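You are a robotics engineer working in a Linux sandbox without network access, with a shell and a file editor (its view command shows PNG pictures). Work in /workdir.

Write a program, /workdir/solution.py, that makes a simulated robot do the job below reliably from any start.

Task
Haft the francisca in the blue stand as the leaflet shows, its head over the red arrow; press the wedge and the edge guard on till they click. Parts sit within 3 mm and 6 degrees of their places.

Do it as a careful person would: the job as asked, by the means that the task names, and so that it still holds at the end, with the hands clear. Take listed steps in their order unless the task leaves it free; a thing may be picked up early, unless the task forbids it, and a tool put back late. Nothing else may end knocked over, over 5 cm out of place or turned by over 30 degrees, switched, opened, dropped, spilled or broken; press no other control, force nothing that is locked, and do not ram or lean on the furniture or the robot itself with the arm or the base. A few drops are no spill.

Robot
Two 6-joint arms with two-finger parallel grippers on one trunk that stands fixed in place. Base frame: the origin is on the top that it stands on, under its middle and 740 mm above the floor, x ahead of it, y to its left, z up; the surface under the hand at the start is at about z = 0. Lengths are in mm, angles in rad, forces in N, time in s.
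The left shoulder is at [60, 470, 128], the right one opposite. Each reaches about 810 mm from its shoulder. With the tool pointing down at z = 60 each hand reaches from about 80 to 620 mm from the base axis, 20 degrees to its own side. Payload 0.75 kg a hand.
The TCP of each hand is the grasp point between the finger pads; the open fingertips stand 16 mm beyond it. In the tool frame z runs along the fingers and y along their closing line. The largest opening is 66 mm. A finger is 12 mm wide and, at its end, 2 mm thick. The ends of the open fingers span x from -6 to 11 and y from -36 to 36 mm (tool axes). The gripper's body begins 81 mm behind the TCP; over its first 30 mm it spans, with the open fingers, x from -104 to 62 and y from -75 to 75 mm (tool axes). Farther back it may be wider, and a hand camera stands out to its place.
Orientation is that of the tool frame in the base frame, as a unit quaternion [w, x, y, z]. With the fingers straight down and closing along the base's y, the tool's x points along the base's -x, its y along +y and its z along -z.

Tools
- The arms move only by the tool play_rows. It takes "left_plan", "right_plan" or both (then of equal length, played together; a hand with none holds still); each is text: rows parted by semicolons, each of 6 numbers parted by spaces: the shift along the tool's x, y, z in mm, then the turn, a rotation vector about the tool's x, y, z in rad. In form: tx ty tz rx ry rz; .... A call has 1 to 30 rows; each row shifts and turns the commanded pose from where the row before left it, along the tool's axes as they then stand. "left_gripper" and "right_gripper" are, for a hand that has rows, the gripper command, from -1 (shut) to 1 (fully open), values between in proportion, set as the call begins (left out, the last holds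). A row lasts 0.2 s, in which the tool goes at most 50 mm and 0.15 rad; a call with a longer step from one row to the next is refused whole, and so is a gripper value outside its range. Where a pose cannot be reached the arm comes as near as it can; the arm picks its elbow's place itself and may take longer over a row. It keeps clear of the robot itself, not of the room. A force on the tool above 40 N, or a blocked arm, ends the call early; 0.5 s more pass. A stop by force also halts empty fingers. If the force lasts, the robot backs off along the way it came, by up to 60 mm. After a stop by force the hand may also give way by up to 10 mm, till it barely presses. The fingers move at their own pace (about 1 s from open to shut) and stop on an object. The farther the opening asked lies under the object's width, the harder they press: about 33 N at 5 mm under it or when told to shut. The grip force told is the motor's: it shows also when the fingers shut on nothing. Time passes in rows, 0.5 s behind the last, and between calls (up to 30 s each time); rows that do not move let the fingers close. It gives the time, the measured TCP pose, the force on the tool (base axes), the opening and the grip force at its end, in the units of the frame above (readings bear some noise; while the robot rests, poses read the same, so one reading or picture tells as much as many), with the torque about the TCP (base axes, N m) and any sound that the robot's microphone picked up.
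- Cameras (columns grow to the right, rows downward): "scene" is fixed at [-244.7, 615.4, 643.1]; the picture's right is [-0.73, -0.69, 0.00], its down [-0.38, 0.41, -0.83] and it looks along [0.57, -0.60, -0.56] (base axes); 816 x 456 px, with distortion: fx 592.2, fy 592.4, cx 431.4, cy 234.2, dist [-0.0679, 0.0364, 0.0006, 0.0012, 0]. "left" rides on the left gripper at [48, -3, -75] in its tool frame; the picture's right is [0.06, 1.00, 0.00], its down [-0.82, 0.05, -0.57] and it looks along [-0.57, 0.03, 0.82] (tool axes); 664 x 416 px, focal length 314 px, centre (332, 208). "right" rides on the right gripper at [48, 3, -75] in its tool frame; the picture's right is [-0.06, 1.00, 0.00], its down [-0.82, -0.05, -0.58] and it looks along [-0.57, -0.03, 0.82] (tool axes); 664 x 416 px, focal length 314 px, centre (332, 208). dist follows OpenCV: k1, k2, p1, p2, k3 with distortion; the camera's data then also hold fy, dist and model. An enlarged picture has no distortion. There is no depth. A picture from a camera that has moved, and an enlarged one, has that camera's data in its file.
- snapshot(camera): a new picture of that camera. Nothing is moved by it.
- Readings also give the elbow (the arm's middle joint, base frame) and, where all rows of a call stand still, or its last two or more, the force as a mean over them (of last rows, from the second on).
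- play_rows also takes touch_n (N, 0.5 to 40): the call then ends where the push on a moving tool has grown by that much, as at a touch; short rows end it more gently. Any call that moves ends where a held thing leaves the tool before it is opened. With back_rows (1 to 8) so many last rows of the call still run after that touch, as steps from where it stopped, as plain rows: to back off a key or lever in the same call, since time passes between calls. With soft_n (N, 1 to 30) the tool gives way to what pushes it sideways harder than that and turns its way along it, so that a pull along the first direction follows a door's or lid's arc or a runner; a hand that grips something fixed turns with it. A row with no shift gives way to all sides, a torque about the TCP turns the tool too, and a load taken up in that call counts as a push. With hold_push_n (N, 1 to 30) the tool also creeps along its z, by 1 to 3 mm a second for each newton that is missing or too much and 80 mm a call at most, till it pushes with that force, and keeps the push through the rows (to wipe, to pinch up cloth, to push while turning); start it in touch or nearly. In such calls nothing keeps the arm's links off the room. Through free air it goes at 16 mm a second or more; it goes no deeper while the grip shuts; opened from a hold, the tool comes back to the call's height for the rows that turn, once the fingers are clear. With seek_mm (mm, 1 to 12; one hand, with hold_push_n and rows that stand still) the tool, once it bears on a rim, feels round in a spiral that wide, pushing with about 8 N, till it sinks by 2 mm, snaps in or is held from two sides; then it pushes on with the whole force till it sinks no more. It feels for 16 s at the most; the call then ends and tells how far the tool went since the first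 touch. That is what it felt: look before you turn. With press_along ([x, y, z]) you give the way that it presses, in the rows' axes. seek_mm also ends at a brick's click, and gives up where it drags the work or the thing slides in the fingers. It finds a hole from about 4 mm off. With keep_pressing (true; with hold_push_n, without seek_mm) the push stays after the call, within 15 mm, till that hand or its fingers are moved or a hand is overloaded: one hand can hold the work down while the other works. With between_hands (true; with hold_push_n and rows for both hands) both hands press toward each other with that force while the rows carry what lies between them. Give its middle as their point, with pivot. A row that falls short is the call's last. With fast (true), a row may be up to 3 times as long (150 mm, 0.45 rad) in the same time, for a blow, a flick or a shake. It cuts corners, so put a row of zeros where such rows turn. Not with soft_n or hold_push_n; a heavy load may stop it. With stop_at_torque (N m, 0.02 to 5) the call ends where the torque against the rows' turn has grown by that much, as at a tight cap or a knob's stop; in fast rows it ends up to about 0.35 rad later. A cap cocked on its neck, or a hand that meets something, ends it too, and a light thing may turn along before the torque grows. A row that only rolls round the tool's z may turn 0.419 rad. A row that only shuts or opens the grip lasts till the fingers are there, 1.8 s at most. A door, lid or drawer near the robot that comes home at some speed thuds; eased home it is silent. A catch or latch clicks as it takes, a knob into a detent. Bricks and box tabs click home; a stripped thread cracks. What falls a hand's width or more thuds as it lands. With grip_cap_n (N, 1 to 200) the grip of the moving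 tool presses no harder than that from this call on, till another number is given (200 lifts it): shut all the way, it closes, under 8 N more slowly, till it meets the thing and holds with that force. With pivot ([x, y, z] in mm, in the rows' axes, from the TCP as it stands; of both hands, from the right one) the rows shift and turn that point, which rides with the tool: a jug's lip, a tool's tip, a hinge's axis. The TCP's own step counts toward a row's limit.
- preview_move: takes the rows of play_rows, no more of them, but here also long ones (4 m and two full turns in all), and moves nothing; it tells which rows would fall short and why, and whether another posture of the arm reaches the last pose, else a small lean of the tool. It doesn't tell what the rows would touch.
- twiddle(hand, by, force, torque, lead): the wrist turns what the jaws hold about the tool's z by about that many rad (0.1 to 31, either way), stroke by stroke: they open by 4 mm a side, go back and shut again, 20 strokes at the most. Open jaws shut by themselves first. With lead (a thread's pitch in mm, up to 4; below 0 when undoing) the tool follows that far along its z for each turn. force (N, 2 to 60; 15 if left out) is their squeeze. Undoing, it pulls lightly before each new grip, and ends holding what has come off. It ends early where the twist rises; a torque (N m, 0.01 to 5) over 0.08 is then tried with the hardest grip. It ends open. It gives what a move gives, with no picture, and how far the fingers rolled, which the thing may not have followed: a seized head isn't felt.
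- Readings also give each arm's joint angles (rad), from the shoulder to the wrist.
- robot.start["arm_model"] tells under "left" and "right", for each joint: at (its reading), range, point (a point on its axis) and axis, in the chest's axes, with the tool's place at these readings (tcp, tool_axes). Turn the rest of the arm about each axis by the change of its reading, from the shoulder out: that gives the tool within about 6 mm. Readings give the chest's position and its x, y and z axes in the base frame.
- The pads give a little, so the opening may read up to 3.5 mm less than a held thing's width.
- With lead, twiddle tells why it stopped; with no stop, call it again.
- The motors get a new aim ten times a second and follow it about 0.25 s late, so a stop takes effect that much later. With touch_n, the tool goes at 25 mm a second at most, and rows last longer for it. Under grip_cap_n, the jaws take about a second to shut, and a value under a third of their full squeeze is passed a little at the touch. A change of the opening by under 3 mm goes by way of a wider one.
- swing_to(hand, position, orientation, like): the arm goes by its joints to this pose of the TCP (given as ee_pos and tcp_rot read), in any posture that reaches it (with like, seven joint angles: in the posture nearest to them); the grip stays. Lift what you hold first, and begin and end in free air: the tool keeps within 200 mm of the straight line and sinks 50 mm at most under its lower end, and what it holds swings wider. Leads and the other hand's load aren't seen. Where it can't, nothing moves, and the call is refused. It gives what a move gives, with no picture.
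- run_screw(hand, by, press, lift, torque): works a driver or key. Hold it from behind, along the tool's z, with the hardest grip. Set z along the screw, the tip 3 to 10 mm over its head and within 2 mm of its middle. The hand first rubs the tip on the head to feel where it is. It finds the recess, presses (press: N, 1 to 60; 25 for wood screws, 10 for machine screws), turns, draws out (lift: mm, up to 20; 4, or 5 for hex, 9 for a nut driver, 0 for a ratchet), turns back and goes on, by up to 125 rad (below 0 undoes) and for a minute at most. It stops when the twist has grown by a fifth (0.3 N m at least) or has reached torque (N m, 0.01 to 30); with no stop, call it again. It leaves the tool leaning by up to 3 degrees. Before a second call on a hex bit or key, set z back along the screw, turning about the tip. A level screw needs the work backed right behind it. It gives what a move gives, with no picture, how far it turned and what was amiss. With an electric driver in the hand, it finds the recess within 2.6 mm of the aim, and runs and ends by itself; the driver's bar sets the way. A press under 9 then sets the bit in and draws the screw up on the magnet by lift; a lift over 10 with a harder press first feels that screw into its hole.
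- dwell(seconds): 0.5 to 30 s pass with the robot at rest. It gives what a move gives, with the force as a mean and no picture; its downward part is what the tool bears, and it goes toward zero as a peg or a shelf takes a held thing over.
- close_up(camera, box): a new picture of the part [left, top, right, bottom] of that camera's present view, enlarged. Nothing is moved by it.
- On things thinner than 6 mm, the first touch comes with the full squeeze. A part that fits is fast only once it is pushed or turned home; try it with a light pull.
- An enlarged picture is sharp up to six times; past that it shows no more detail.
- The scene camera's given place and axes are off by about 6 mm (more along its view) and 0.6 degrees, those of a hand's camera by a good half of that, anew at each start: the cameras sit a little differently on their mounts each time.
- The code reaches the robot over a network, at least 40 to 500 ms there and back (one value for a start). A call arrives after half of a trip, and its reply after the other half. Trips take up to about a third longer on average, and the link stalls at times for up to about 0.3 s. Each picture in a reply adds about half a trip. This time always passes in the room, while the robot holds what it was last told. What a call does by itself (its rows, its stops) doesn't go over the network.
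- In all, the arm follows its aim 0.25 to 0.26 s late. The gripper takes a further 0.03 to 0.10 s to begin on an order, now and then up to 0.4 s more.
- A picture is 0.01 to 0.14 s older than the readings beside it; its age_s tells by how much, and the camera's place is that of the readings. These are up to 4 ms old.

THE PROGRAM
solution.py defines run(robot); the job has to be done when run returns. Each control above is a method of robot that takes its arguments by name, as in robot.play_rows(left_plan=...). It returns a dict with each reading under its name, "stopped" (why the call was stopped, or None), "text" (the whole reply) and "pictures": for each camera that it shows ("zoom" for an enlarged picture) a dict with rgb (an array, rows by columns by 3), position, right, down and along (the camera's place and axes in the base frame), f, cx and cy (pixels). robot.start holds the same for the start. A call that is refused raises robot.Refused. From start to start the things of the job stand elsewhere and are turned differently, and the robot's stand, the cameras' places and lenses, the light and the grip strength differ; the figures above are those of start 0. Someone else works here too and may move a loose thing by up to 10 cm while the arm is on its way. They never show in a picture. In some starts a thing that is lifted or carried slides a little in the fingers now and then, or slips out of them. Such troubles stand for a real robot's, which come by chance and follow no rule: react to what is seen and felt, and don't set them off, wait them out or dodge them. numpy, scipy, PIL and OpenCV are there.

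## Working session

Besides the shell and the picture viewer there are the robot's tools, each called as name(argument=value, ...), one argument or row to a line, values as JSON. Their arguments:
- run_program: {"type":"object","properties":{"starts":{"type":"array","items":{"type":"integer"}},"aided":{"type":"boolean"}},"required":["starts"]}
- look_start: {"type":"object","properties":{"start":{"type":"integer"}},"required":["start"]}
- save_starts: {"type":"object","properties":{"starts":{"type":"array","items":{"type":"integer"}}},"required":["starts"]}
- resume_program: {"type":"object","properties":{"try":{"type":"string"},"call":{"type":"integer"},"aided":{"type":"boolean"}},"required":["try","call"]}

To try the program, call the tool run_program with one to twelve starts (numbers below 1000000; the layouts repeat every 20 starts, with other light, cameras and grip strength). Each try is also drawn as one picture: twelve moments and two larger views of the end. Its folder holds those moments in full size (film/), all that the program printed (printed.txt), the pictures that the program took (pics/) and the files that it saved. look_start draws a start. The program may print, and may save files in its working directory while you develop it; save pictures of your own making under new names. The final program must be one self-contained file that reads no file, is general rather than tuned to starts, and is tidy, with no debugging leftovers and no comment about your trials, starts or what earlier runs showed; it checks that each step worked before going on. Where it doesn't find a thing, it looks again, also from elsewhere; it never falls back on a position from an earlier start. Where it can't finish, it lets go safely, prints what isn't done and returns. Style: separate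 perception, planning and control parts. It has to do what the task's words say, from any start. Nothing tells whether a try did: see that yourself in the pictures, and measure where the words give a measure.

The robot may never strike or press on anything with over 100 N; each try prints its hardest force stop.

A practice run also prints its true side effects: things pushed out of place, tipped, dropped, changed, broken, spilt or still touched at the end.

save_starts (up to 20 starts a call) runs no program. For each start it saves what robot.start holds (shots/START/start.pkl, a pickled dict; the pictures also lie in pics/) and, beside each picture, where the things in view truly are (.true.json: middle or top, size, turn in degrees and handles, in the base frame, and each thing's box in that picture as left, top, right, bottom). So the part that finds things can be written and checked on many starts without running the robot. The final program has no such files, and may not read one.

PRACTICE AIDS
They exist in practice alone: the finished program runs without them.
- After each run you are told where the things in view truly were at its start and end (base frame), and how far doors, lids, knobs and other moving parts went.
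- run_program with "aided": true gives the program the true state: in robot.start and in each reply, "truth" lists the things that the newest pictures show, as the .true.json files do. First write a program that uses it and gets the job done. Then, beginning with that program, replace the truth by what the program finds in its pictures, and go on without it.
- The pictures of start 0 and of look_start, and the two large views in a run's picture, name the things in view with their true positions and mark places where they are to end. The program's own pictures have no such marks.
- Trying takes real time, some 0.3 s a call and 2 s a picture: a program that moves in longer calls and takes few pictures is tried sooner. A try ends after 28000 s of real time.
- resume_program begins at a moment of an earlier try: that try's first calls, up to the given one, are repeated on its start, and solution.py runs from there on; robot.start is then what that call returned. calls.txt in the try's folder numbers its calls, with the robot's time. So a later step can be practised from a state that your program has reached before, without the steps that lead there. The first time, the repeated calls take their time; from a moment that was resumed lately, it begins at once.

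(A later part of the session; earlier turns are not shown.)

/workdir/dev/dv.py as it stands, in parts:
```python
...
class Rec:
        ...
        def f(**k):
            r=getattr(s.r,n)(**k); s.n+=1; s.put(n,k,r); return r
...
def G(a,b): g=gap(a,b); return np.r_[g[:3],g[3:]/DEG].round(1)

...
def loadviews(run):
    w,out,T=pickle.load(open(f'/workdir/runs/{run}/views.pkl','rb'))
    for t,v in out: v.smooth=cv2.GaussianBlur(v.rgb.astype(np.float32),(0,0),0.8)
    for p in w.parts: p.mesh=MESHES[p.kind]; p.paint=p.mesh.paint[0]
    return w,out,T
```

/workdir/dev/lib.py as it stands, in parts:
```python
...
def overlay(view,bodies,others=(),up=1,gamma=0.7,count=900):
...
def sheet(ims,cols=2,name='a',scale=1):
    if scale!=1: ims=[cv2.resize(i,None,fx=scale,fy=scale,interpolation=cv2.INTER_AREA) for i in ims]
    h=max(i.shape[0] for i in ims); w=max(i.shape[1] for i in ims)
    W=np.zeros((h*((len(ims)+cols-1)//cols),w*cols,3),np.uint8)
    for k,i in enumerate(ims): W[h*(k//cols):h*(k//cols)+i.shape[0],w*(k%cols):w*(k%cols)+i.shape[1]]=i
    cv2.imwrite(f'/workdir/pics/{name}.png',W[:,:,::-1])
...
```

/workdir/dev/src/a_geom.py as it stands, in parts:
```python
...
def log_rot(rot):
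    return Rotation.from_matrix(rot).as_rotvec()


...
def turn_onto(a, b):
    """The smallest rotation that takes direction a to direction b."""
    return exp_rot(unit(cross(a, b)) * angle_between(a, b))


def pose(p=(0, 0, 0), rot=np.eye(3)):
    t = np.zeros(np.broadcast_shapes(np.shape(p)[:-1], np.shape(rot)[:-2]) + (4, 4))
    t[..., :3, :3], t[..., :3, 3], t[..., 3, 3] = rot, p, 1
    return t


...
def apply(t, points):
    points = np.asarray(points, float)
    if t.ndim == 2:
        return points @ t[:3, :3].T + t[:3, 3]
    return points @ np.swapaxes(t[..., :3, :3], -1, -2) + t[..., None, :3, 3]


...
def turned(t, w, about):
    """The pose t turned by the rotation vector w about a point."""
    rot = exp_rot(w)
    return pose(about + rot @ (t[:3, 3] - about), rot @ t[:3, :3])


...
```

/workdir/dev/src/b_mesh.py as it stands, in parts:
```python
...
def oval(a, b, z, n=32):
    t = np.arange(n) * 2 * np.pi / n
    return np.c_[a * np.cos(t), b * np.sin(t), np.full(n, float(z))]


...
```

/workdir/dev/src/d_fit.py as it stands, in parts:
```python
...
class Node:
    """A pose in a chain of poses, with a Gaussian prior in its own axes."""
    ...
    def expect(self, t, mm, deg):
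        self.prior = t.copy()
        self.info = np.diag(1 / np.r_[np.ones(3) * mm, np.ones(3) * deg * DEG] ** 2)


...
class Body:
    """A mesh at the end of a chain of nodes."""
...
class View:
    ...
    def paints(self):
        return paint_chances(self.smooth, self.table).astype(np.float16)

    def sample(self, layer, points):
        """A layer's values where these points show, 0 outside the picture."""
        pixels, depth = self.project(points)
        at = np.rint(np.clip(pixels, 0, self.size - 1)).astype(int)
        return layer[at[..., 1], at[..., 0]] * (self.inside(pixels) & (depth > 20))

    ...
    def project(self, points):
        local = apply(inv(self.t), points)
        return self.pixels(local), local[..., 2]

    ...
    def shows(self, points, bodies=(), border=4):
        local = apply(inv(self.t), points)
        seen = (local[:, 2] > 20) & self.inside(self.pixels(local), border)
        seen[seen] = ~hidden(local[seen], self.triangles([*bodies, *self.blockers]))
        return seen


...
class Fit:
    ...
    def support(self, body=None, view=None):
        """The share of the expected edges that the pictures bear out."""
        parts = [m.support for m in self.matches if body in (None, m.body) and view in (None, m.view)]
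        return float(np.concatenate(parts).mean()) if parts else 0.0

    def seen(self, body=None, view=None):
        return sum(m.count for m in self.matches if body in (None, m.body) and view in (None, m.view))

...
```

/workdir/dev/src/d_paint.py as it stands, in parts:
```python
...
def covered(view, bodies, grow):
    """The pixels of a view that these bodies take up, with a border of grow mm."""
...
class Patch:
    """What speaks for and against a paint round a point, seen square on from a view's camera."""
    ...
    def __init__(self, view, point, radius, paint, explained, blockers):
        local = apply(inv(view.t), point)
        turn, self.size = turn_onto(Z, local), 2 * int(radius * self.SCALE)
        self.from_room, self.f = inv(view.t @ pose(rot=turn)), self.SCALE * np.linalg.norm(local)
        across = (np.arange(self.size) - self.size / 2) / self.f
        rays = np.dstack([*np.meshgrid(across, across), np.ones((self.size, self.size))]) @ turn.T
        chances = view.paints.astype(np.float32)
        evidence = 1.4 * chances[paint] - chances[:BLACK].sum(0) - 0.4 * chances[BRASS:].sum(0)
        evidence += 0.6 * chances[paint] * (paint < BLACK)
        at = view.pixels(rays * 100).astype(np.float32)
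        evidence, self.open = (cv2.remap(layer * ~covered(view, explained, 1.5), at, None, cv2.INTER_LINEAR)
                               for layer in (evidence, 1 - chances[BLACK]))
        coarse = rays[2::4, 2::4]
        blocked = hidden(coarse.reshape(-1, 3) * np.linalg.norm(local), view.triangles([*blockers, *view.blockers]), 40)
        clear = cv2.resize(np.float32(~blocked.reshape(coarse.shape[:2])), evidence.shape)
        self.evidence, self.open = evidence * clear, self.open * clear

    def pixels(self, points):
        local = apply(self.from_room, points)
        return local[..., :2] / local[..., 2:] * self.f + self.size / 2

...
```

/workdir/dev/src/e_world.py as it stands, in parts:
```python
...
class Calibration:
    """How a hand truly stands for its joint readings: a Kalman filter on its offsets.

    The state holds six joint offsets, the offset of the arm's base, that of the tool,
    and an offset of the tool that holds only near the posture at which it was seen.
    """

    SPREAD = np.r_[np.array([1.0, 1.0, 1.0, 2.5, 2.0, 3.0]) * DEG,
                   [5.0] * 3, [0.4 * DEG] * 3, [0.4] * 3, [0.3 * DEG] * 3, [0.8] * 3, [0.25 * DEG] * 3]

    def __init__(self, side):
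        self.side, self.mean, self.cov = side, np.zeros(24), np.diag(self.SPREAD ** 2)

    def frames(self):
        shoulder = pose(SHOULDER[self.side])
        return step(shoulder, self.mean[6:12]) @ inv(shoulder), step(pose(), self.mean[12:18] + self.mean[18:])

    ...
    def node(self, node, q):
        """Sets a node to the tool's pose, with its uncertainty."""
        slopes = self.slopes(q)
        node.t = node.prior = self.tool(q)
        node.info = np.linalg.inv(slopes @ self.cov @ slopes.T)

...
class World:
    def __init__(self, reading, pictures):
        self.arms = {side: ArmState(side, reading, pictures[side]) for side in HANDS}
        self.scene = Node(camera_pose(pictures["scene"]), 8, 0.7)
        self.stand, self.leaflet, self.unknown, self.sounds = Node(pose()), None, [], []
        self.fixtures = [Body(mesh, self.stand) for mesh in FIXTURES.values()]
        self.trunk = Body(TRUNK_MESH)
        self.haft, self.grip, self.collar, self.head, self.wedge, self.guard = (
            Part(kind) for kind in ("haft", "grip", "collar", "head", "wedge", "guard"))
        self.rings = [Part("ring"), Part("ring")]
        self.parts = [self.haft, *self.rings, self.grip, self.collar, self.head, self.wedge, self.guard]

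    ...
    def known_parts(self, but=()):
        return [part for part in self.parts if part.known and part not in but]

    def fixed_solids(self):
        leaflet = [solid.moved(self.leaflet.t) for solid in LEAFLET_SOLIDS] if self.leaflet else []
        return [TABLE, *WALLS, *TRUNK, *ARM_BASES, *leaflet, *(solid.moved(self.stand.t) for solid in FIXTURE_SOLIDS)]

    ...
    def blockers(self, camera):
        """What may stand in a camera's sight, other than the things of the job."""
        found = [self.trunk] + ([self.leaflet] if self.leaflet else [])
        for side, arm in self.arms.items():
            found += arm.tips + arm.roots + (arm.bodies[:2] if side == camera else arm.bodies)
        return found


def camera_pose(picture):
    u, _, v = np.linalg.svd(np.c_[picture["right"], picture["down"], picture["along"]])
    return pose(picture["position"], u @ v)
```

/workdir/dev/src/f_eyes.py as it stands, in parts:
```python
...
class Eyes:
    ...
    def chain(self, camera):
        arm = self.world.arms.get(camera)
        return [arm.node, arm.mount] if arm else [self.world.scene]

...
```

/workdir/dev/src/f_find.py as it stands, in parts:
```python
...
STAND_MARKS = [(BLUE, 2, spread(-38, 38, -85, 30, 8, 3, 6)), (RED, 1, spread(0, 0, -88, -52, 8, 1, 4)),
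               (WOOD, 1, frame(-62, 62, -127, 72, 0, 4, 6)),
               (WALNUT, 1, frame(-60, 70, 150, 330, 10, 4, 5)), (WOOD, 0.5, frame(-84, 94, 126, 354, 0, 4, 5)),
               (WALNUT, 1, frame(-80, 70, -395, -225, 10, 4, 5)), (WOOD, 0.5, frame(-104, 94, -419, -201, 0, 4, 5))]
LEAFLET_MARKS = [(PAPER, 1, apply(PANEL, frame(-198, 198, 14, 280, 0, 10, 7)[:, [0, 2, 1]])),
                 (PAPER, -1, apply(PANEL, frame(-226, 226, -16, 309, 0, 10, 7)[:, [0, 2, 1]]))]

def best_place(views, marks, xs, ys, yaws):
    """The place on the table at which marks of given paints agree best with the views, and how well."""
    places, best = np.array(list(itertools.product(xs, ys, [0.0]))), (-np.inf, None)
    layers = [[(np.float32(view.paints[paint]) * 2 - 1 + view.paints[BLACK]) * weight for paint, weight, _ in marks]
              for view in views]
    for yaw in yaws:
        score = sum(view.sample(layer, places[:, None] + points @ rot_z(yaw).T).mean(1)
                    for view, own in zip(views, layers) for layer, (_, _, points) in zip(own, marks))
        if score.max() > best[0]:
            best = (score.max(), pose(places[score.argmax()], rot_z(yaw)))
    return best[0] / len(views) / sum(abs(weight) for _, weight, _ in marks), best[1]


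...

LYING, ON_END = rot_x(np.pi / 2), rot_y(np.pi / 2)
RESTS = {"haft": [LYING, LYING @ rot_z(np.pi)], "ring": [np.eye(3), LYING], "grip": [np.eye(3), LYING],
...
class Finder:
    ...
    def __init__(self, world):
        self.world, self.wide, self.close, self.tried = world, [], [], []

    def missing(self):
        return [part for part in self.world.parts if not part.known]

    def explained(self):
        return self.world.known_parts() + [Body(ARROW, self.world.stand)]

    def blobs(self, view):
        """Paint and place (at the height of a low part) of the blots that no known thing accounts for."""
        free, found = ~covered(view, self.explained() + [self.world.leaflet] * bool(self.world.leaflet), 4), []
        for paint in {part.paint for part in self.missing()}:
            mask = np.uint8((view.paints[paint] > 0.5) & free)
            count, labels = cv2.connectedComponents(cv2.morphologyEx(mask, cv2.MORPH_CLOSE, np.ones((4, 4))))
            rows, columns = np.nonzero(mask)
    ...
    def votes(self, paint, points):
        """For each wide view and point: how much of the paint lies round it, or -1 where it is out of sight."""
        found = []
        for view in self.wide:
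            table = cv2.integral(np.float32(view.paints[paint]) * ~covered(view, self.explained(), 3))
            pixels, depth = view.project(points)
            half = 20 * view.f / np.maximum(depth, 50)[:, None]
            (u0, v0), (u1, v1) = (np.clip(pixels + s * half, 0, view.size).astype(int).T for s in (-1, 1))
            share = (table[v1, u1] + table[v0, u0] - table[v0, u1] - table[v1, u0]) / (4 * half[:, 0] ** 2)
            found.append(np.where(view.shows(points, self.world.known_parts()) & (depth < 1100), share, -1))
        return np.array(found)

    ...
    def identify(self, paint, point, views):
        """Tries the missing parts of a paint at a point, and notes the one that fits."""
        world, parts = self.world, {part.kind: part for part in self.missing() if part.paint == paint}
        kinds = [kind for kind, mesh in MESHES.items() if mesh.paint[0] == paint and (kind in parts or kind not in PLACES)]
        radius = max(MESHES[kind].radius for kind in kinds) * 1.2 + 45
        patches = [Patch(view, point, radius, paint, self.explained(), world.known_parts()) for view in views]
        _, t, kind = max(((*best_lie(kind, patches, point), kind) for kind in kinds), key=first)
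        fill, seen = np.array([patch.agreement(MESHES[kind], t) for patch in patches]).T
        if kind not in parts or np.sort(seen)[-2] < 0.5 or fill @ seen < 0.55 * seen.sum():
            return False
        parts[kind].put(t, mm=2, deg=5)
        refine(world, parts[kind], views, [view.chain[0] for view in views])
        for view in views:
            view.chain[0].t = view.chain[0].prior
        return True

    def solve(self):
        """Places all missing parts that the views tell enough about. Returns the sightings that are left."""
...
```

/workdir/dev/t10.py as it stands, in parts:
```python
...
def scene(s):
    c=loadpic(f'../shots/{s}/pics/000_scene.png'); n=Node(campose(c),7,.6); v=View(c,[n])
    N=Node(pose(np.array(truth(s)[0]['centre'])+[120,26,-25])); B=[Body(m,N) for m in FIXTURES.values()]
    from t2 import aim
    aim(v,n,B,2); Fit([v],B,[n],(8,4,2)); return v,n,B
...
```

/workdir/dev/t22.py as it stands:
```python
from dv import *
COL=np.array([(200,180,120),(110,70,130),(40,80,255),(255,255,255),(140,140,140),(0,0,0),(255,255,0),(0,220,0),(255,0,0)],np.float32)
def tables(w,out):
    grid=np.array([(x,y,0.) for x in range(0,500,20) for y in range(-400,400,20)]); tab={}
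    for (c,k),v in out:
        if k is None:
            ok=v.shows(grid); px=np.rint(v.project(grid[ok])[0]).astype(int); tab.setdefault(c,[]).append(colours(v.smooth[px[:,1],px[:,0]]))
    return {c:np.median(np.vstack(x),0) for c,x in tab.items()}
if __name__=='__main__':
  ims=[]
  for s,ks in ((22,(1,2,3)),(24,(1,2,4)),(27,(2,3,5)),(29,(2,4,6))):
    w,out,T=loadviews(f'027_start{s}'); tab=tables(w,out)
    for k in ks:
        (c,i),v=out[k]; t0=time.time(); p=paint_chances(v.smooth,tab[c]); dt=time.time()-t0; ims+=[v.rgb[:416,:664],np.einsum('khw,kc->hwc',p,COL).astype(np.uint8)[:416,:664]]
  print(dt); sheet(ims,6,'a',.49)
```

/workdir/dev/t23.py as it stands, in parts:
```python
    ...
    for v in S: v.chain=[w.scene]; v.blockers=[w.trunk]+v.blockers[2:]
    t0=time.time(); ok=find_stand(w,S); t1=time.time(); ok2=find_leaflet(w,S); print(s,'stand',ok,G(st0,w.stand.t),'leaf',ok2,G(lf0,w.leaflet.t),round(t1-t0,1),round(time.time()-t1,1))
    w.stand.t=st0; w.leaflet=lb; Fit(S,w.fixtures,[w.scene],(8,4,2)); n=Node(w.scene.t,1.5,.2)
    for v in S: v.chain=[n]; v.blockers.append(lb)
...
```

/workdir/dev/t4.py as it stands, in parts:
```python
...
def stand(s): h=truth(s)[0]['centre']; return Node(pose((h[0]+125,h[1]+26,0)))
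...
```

View /workdir/pics/a.png

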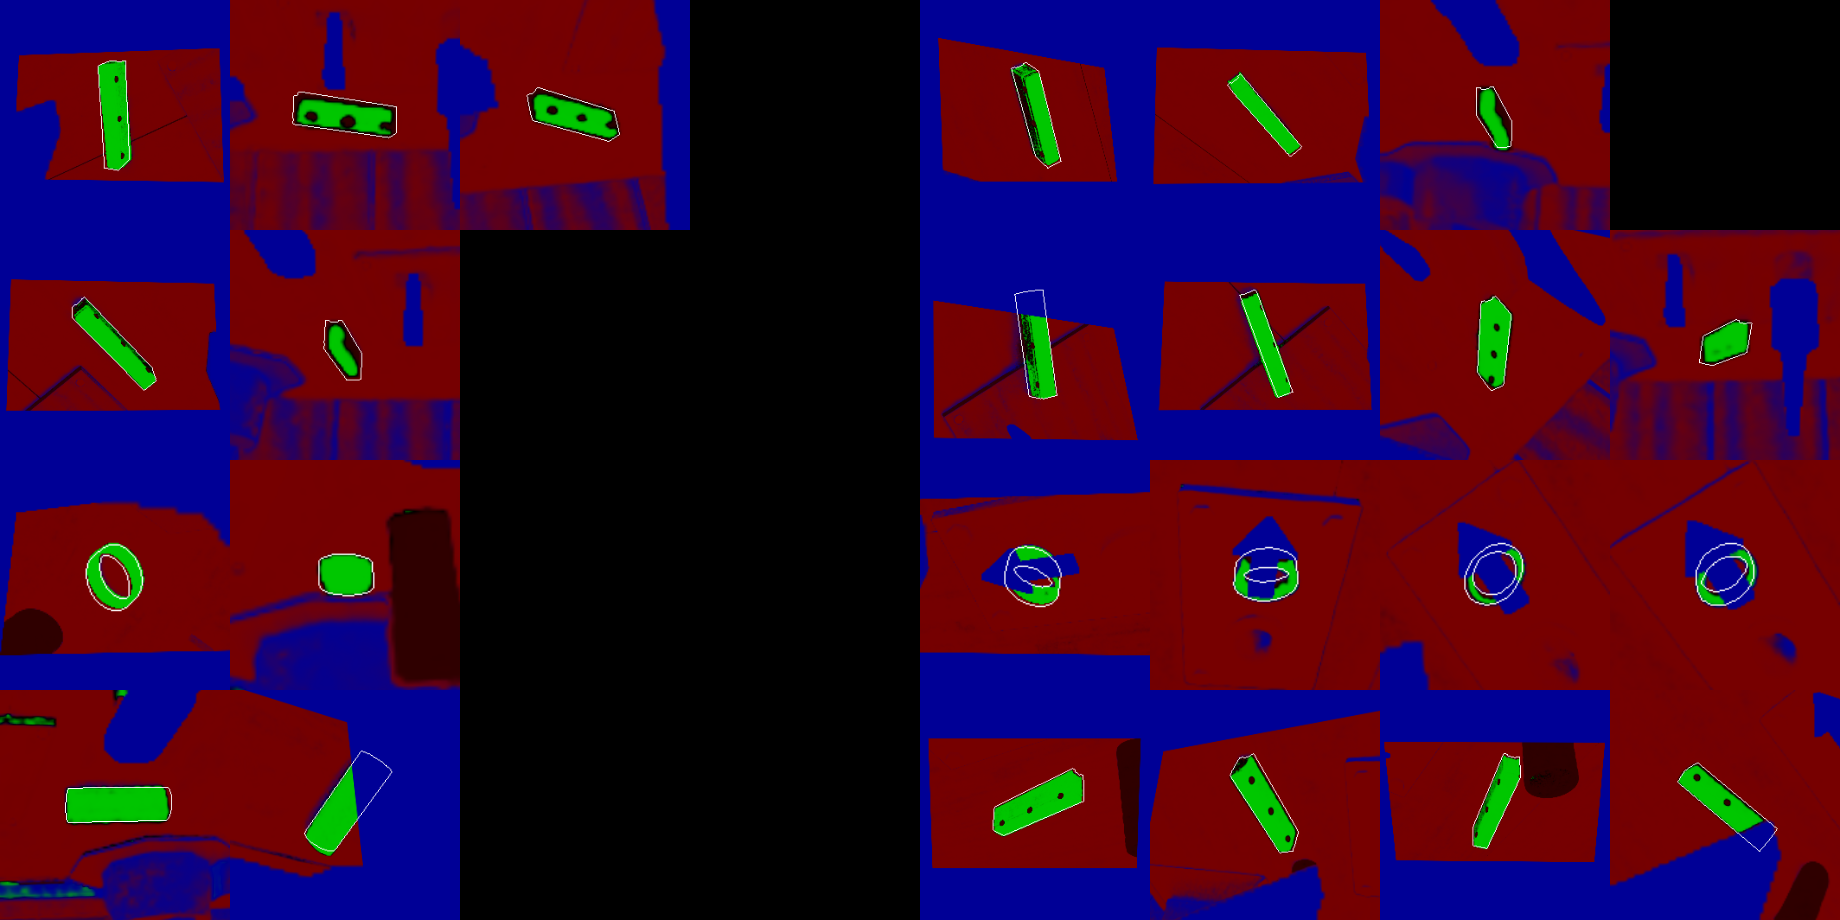

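```bash
cd /workdir/dev; cat > t25.py <<'E'
from t22 import *
ims=[]
for s in (21,24,29,27):
    w,out,T=loadviews(f'027_start{s}'); tab=tables(w,out)
    for (c,k),v in out: v.table=tab[c]
    st0=w.stand.t.copy(); S=[v for (c,k),v in out if c=='scene']
    for v in S: v.chain=[w.scene]; v.blockers=[w.trunk]+v.blockers[2:]
    sc,t=best_place(S, STAND_MARKS, range(120, 560, 9), range(-250, 260, 9), np.arange(-40, 41, 2.5) * DEG); print(s,sc,G(st0,t))
    foot=Body(TRUNK_FOOT); w.stand.t=st0; c0=w.scene.t
    for v in S: v.blockers=v.blockers[1:]
    a=overlay(S[1],w.fixtures+[foot]); f=Fit(S,w.fixtures,[w.scene],(20,10,5,2.5)); print(' cam',G(c0,w.scene.t),f.support()); ims+=[a,overlay(S[1],w.fixtures+[foot])]
sheet(ims,2,'a')
E
python t25.py
```

```text
21 0.17823556 [-2.  8.  0.  0.  0.  0.]
 cam [-0.1 -0.1  4.9  0.4  0.2 -0.4] 0.6119774079783737
24 0.55480325 [17. -1.  0.  0.  0.  0.]
 cam [21.7 11.6  0.8  0.5 -1.   0.1] 0.2835657997963135
29 0.44678226 [-37.  17.   0.   0.   0.   0.]
 cam [11.9  9.7 -6.3  0.5 -0.  -0.8] 0.23930109520988102
27 0.56401855 [-5. -5.  0.  0.  0.  0.]
 cam [-7.2 -0.8 24.6  0.1 -0.  -0. ] 0.5318493607474398
```

View /workdir/pics/a.png

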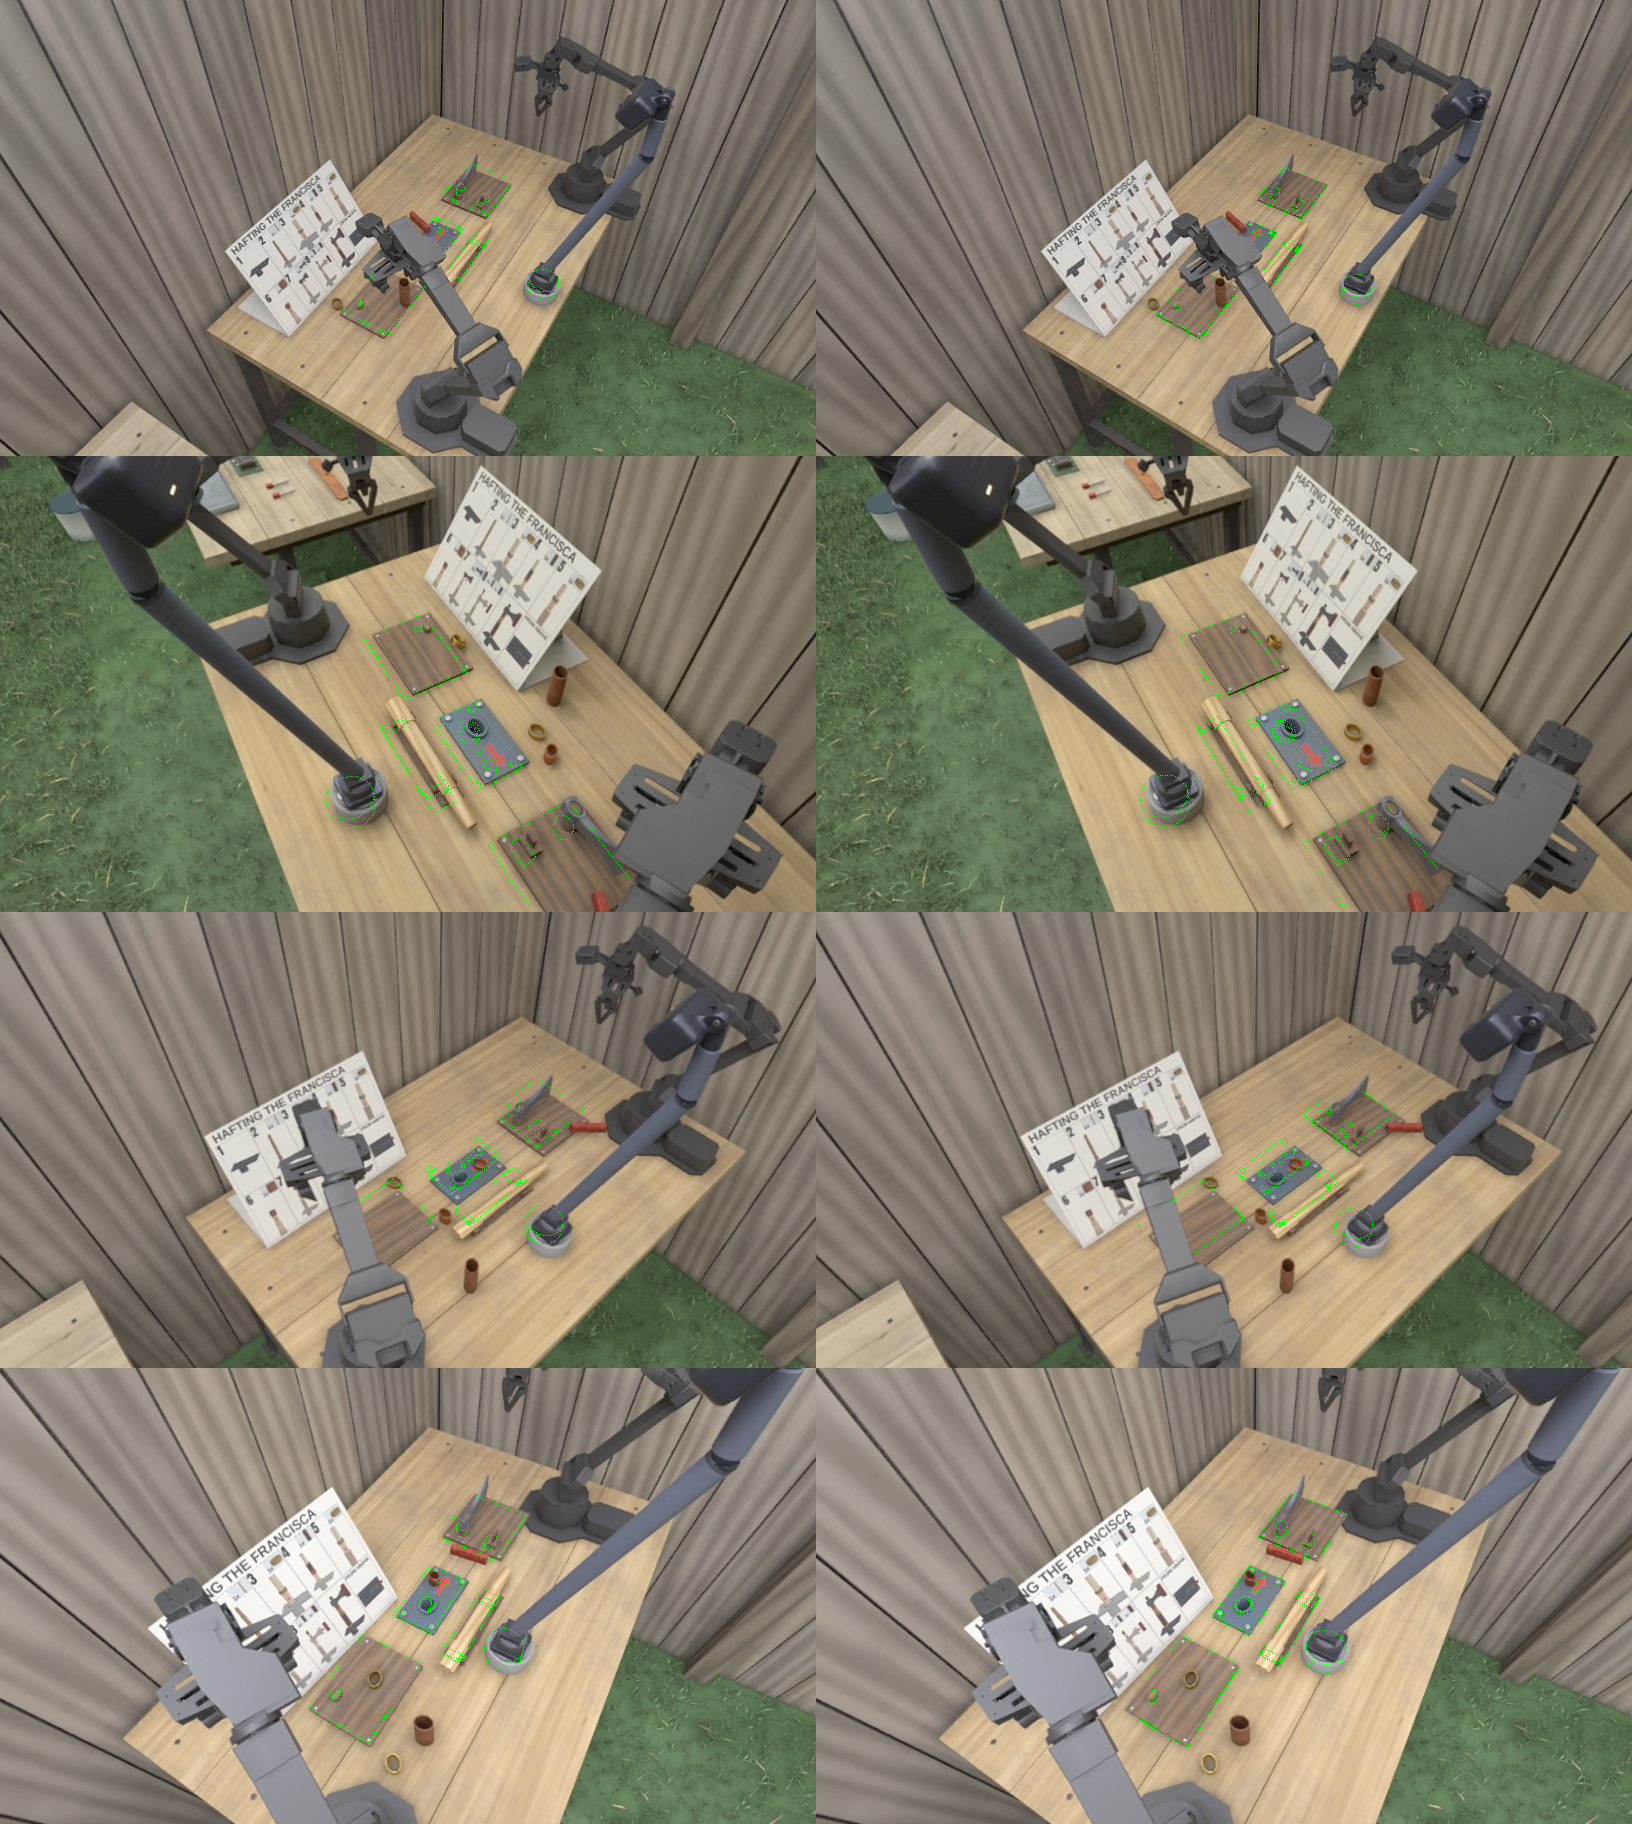

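```bash
cd /workdir/dev; cat > t26.py <<'E'
from t22 import *
ims=[]
for s in range(20,30):
    w,out,T=loadviews(f'027_start{s}'); tab=tables(w,out)
    print(s,*[np.r_[a.calibration.mean[:6]/DEG,a.calibration.mean[6:9],a.calibration.mean[9:12]/DEG].round(1) for a in w.arms.values()])
    v=out[1][1]; px,d=v.project(np.array([0,0,20.])); r=int(130*v.f/d); c=np.rint(px).astype(int); im=np.pad(v.rgb,((200,200),(200,200),(0,0)))[c[1]+200-r:c[1]+200+r,c[0]+200-r:c[0]+200+r]; ims.append(cv2.resize(im,(300,300),interpolation=cv2.INTER_CUBIC))
print(np.sqrt(np.diag(w.arms['left'].calibration.cov))[6:9])
sheet(ims,5,'a')
E
python t26.py
```

```text
20 [ 0.1  0.4  0.  -1.  -0.5 -2.4 -2.3  0.5  2.2  0.2 -0.4 -0. ] [-0.2  0.1 -0.5  1.1 -1.7  2.5 -8.7 -0.2 -0.7 -0.  -0.  -0. ]
21 [-0.5 -0.3 -0.5  1.  -0.5  5.1 -5.8  1.2 -0.1  0.1  0.4  0.1] [-0.2  0.2 -0.3  0.8 -0.3  1.3 -2.9 -1.1  2.1 -0.3 -0.  -0. ]
22 [ -0.7   0.4  -0.6   2.4  -2.1  -1.6 -10.7   4.9   0.2   0.1  -0.4   0.1] [-0.9 -0.5 -0.   3.6  0.8 -0.8  1.8 -3.6 -0.6  0.   0.3 -0.2]
23 [-0.4  0.4  0.3  2.   0.5 -2.6  2.9  1.9  2.4 -0.  -0.3  0.1] [-0.3  0.1 -0.   1.   0.5  2.6  0.8 -1.8 -0.3  0.2 -0.1 -0.1]
24 [ 0.3  0.2 -0.2 -0.3  0.3  1.5  0.5 -0.7  1.4 -0.1 -0.  -0. ] [ 0.4  0.2  0.1 -1.6 -0.4  0.5 -2.1  1.4  1.5 -0.2 -0.1  0.1]
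25 [-1.1 -0.4 -0.1  3.7 -0.8 -1.9 -4.5  2.3  1.6 -0.1  0.4  0.2] [-0.5  0.2  0.5  1.8 -1.  -0.9 -2.3 -1.9  1.9 -0.1 -0.3 -0.1]
26 [-1.1 -0.2  0.   4.1 -0.9 -0.5 -3.3  5.5  2.3 -0.1  0.1  0.2] [ 1.1 -0.1  0.1 -3.8 -0.7  4.1 -1.6  3.6  0.9 -0.2  0.1  0.2]
27 [ 0.3  0.2  0.2 -1.4 -1.6  2.6 -5.2 -2.2  1.2  0.1 -0.2 -0.1] [-0.8 -0.2  0.2  2.4  0.7 -0.3  3.  -3.1  1.6  0.4  0.2 -0.1]
28 [ 0.1 -0.1  0.  -0.7 -0.5 -0.1 -1.5  0.1  1.3  0.   0.1 -0. ] [ 0.5 -0.2  0.8 -2.9 -0.8 -2.2 -3.   1.7 12.4 -0.3 -0.   0.1]
29 [-0.6  0.   0.2  2.   2.2  1.8  8.9  1.8  1.5 -0.1  0.   0.1] [-0.5 -0.1  0.   1.5  0.3 -1.9  0.  -0.9  1.2 -0.1  0.1 -0.1]
[1.07 0.74 1.71]
```

View /workdir/pics/a.png

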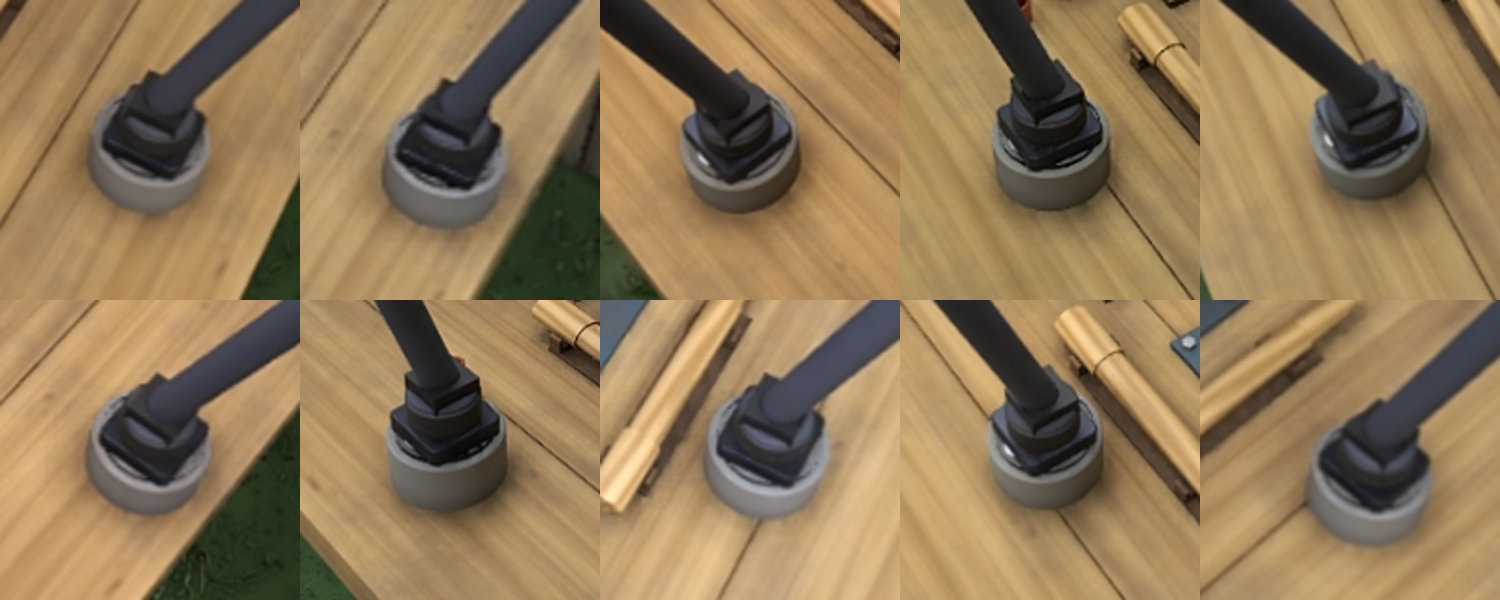

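```bash
cd /workdir/dev; python - <<'E'
p='/workdir/dev/src/f_find.py'; s=open(p).read()
a=s.index("def best_place"); b=s.index("LYING, ON_END")
s=s[:a]+'''FOOT_MARKS = [(WOOD, -1, np.vstack([oval(37, 37, z, 16) for z in (0, 33)])),
              (WOOD, 1, np.vstack([oval(48, 48, z, 16) for z in (0, 33)]))]


def best_place(views, marks, xs, ys, yaws):
    """The place on the table at which marks of given paints agree best with the views, and how well (to 1)."""
    places, layers, found = np.array(list(itertools.product(xs, ys, [0.0]))), [], []
    for view in views:
        clear = ~covered(view, view.blockers, 6)
        layers += [(view, (np.float32(view.paints[paint]) * 2 - 1) * clear * weight, clear * abs(weight), points)
                   for paint, weight, points in marks]
    for yaw in yaws:
        score = sum(view.sample(layer, places[:, None] + points @ rot_z(yaw).T).mean(1) for view, layer, _, points in layers)
        found.append((score.max(), pose(places[score.argmax()], rot_z(yaw))))
    score, t = max(found, key=first)
    return score / (0.3 + sum(view.sample(clear, apply(t, points)).mean() for view, _, clear, points in layers)), t


def set_on_table(node, t, mm, deg):
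    node.t = t
    node.expect(t, np.array([mm, mm, 0.1]), np.array([0.02, 0.02, deg]))


def without(view, body):
    other = copy.copy(view)
    other.blockers = [blocker for blocker in view.blockers if blocker.mesh is not body.mesh]
    return other


def find_stand(world, views):
    """Finds the stand with its boards in views of the scene camera, which is first set right by the trunk's foot."""
    bare, camera = [without(view, world.trunk) for view in views], world.scene
    camera.t = camera.prior
    score, foot = best_place(bare, FOOT_MARKS, range(-60, 61, 3), range(-60, 61, 3), [0.0])
    if score > 0.3:
        eye = camera.t[:3, 3]
        camera.t = turned(camera.t, log_rot(turn_onto(foot[:3, 3] - eye, -eye)), eye)
    score, t = best_place(views, STAND_MARKS, range(120, 560, 9), range(-250, 260, 9), np.arange(-40, 41, 2.5) * DEG)
    set_on_table(world.stand, t, 20, 3)
    Fit(views, world.fixtures, [world.stand], (12, 6))
    fit = Fit(bare, [*world.fixtures, Body(TRUNK_FOOT)], [world.stand, camera], (8, 5, 3))
    return score > 0.3 and fit.support() > 0.35


def find_leaflet(world, views):
    yaws = np.arange(-150, -29, 5) * DEG
    score, t = best_place(views, LEAFLET_MARKS, range(250, 700, 12), range(-500, 510, 12), yaws)
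    if score > 0.4:
        world.leaflet = Body(LEAFLET, Node(t))
        set_on_table(world.leaflet.chain[0], t, 20, 4)
        Fit(views, [world.leaflet], world.leaflet.chain, (20, 10, 5))
    return score > 0.4


'''+s[b:]
s=s.replace("""        self.world, self.wide, self.close, self.tried = world, [], [], []
""","""        self.world, self.wide, self.close, self.tried = world, [], [], []
        self.loose, self.blobs = functools.cache(self.unexplained), functools.cache(self.find_blobs)
""")
s=s.replace('''    def explained(self):
        return self.world.known_parts() + [Body(ARROW, self.world.stand)]

    def blobs(self, view):
        """Paint and place (at the height of a low part) of the blots that no known thing accounts for."""
        free, found = ~covered(view, self.explained() + [self.world.leaflet] * bool(self.world.leaflet), 4), []
        for paint in {part.paint for part in self.missing()}:
            mask = np.uint8((view.paints[paint] > 0.5) & free)
''','''    def unexplained(self, view, paint):
        """Where a view shows a paint that no known part accounts for."""
        return (view.paints[paint] > 0.5) & ~covered(view, self.world.explained(paint), 3.5)

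    def find_blobs(self, view):
        """Paint and place (at the height of a low part) of the unexplained blots, the largest first."""
        free, found = ~covered(view, [self.world.leaflet] if self.world.leaflet else [], 4), []
        for paint in sorted({part.paint for part in self.missing()}):
            mask = np.uint8(self.loose(view, paint) & free)
''')
s=s.replace("table = cv2.integral(np.float32(view.paints[paint]) * ~covered(view, self.explained(), 3))","table = cv2.integral(np.uint8(self.loose(view, paint)))")
s=s.replace("""            found.append(np.where(view.shows(points, self.world.known_parts()) & (depth < 1100), share, -1))""",
"""            found.append(np.where(view.shows(points, self.world.known_parts()) & (depth < 1200), share, -1))""")
s=s.replace("Patch(view, point, radius, paint, self.explained(), world.known_parts())","Patch(view, point, radius, paint, world.explained(paint), world.known_parts())")
s=s.replace("fill @ seen < 0.55 * seen.sum()","fill @ seen < 0.5 * seen.sum()")
s=s.replace("""            view.chain[0].t = view.chain[0].prior
        return True""","""            view.chain[0].t = view.chain[0].prior
        self.loose.cache_clear()
        self.blobs.cache_clear()
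        return True""")
open(p,'w').write(s)
p='/workdir/dev/src/e_world.py'; s=open(p).read()
s=s.replace("""    def fixed_solids(self):""","""    def explained(self, paint, but=()):
        \"\"\"The known things that could be taken for a part of this paint, or hide it.\"\"\"
        return self.known_parts(but) + [Body(ARROW, self.stand)] * int(paint == RED)

    def fixed_solids(self):""").replace('Node(camera_pose(pictures["scene"]), 8, 0.7)','Node(camera_pose(pictures["scene"]), 10, 0.8)')
s=s.replace("[5.0] * 3, [0.4 * DEG] * 3","[6.0] * 3, [0.4 * DEG] * 3")
open(p,'w').write(s)
p='/workdir/dev/src/d_paint.py'; s=open(p).read()
a=s.index("        chances = view.paints"); b=s.index("        coarse = rays")
s=s[:a]+'''        weights = np.float32([-1] * BLACK + [0] + [-0.2] * 3)
        weights[paint] = 1
        weights[RUST] = {RED: 0.4, WALNUT: 0.8}.get(paint, weights[RUST])
        at, free = view.pixels(rays * 100).astype(np.float32), ~covered(view, explained, 1.5)
        evidence, self.open = (cv2.remap(layer * free, at, None, cv2.INTER_LINEAR)
                               for layer in (np.tensordot(weights, view.paints, 1), 1 - np.float32(view.paints[BLACK])))
'''+s[b:]
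open(p,'w').write(s)
s=open('t23.py').read()
s=s.replace("w.stand.t=st0; w.leaflet=lb; Fit(S,w.fixtures,[w.scene],(8,4,2));","w.scene.t=st0@inv(w.stand.t)@w.scene.t; w.stand.t=st0; w.leaflet=lb;").replace("t0=time.time(); ok=","w.scene.expect(w.scene.t,10,.8); t0=time.time(); ok=")
open('t23.py','w').write(s)
E
(python t23.py 20 21 22 23 24 > /tmp/a.txt 2>&1 & python t23.py 25 26 27 28 29 > /tmp/b.txt 2>&1; wait); cat /tmp/a.txt /tmp/b.txt
```

```text
20 stand True [ 2.3  0.5 -0.   0.  -0.   0.4] leaf True [-2.9  0.4 -0.  -0.  -0.   0.6] 4.1 1.3
   steps 11 time 17.0 tried 1 missing [] []
      grip [-2.4  0.2 -1.3  7.2 13.5  8.9] [169.8 241.9  18.3] 93
      guard [ -0.7   2.4  -0.8 178.1  -0.4   0.7] [ 248.7 -486.4   13.1] 179
21 stand True [-3.3 24.9 -0.   0.  -0.  -0. ] leaf True [-26.2  -2.9   0.   -0.   -0.    0.1] 4.2 1.3
   steps 5 time 12.2 tried 1 missing [] []
      ring [-1.4  1.8  2.2  0.   0.2 -0.6] [485.1  27.    8.1] 3
22 stand True [ 6.3  4.8 -0.  -0.   0.   0.2] leaf True [-7.2  4.7 -0.   0.   0.   0.4] 4.0 1.4
   steps 4 time 9.9 tried 0 missing [] []
      ring [ 0.6  1.2 -1.3  6.9 -6.2 -4.8] [253.4  88.4  12.7] 11
      grip [ 0.9  2.  -1.  -5.6  2.   3.2] [317.6 168.   21.7] 90
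      guard [ 0.2 -0.1  4.6 -1.1  1.4 -1.6] [ 147.  -266.    16.6] 2
23 stand True [ 6.3 -6.5 -0.  -0.  -0.  -0.3] leaf True [ 8.3  7.7 -0.  -0.   0.  -0.5] 3.7 1.2
   steps 8 time 21.1 tried 4 missing [] []
      guard [ -0.   -1.2   0.4 174.5   0.    0.1] [  96.7 -303.    14.6] 173
24 stand True [ 6.5  4.2 -0.  -0.  -0.   0.2] leaf True [-4.4  5.9 -0.   0.   0.  -0.2] 4.0 1.3
   steps 7 time 18.4 tried 5 missing [] []
      ring [-2.   2.5  0.6  2.3  0.2 -0.2] [352.8 249.3  13.4] 32
      ring [ 0.6  1.7  2.1 -0.1 -0.   0.9] [367.4 -36.1   7.2] 3
      collar [-0.3  1.7  2.1 -2.1  0.6  0.2] [355.7 -94.3  14.9] 2
25 stand True [ 3.  -7.5 -0.   0.   0.  -0.2] leaf True [10.5  2.3 -0.1  0.   0.  -0.1] 3.6 1.3
   steps 11 time 17.6 tried 3 missing [] []
26 stand True [ 7.9 -2.7 -0.   0.  -0.  -0.1] leaf True [ 2.2  8.2  0.  -0.   0.  -0.2] 4.2 1.2
   steps 5 time 10.4 tried 1 missing [] []
      guard [ 1.6  2.   3.5 -0.5 -1.3  0.8] [ 482.1 -116.8   16.5] 2
27 stand True [-11.    1.6   0.    0.    0.    0.1] leaf True [ -0.4 -12.2  -0.1   0.    0.    0.7] 3.8 1.3
   steps 8 time 23.4 tried 5 missing [] []
      ring [ -2.1   1.2   0.1   1.1  -1.6 -17.1] [ 89.4 323.1   9. ] 2
28 stand True [ 8.3 -0.2 -0.   0.  -0.  -0.2] leaf True [ 1.3  8.9 -0.   0.  -0.  -0.2] 4.0 1.4
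   steps 6 time 12.4 tried 2 missing [] []
      ring [-0.5 -1.   3.5  0.4  0.1  0.7] [ 86.3 234.9   8.7] 0
      ring [0.9 5.3 3.7 1.3 0.3 4.8] [319.7 221.   11.1] 1
      grip [-2.2 -1.4 -0.8  0.1 -0.3  2.5] [317.5  11.   46. ] 1
      collar [-0.6 -6.3  5.4 -2.1  0.   9. ] [153.  351.9  18.9] 2
      guard [ 1.8  2.   3.5 -0.2 -2.2  1. ] [336.7 -92.   16.7] 2
29 stand True [-21.   13.9  -0.    0.    0.   -0.7] leaf True [-10.  -18.2  -0.    0.    0.   -0.7] 3.5 1.2
   steps 11 time 26.9 tried 7 missing [] []
      guard [-0.1  2.5  3.9 -1.9 -0.5 -0.7] [ 154.1 -339.9   22.5] 12
```

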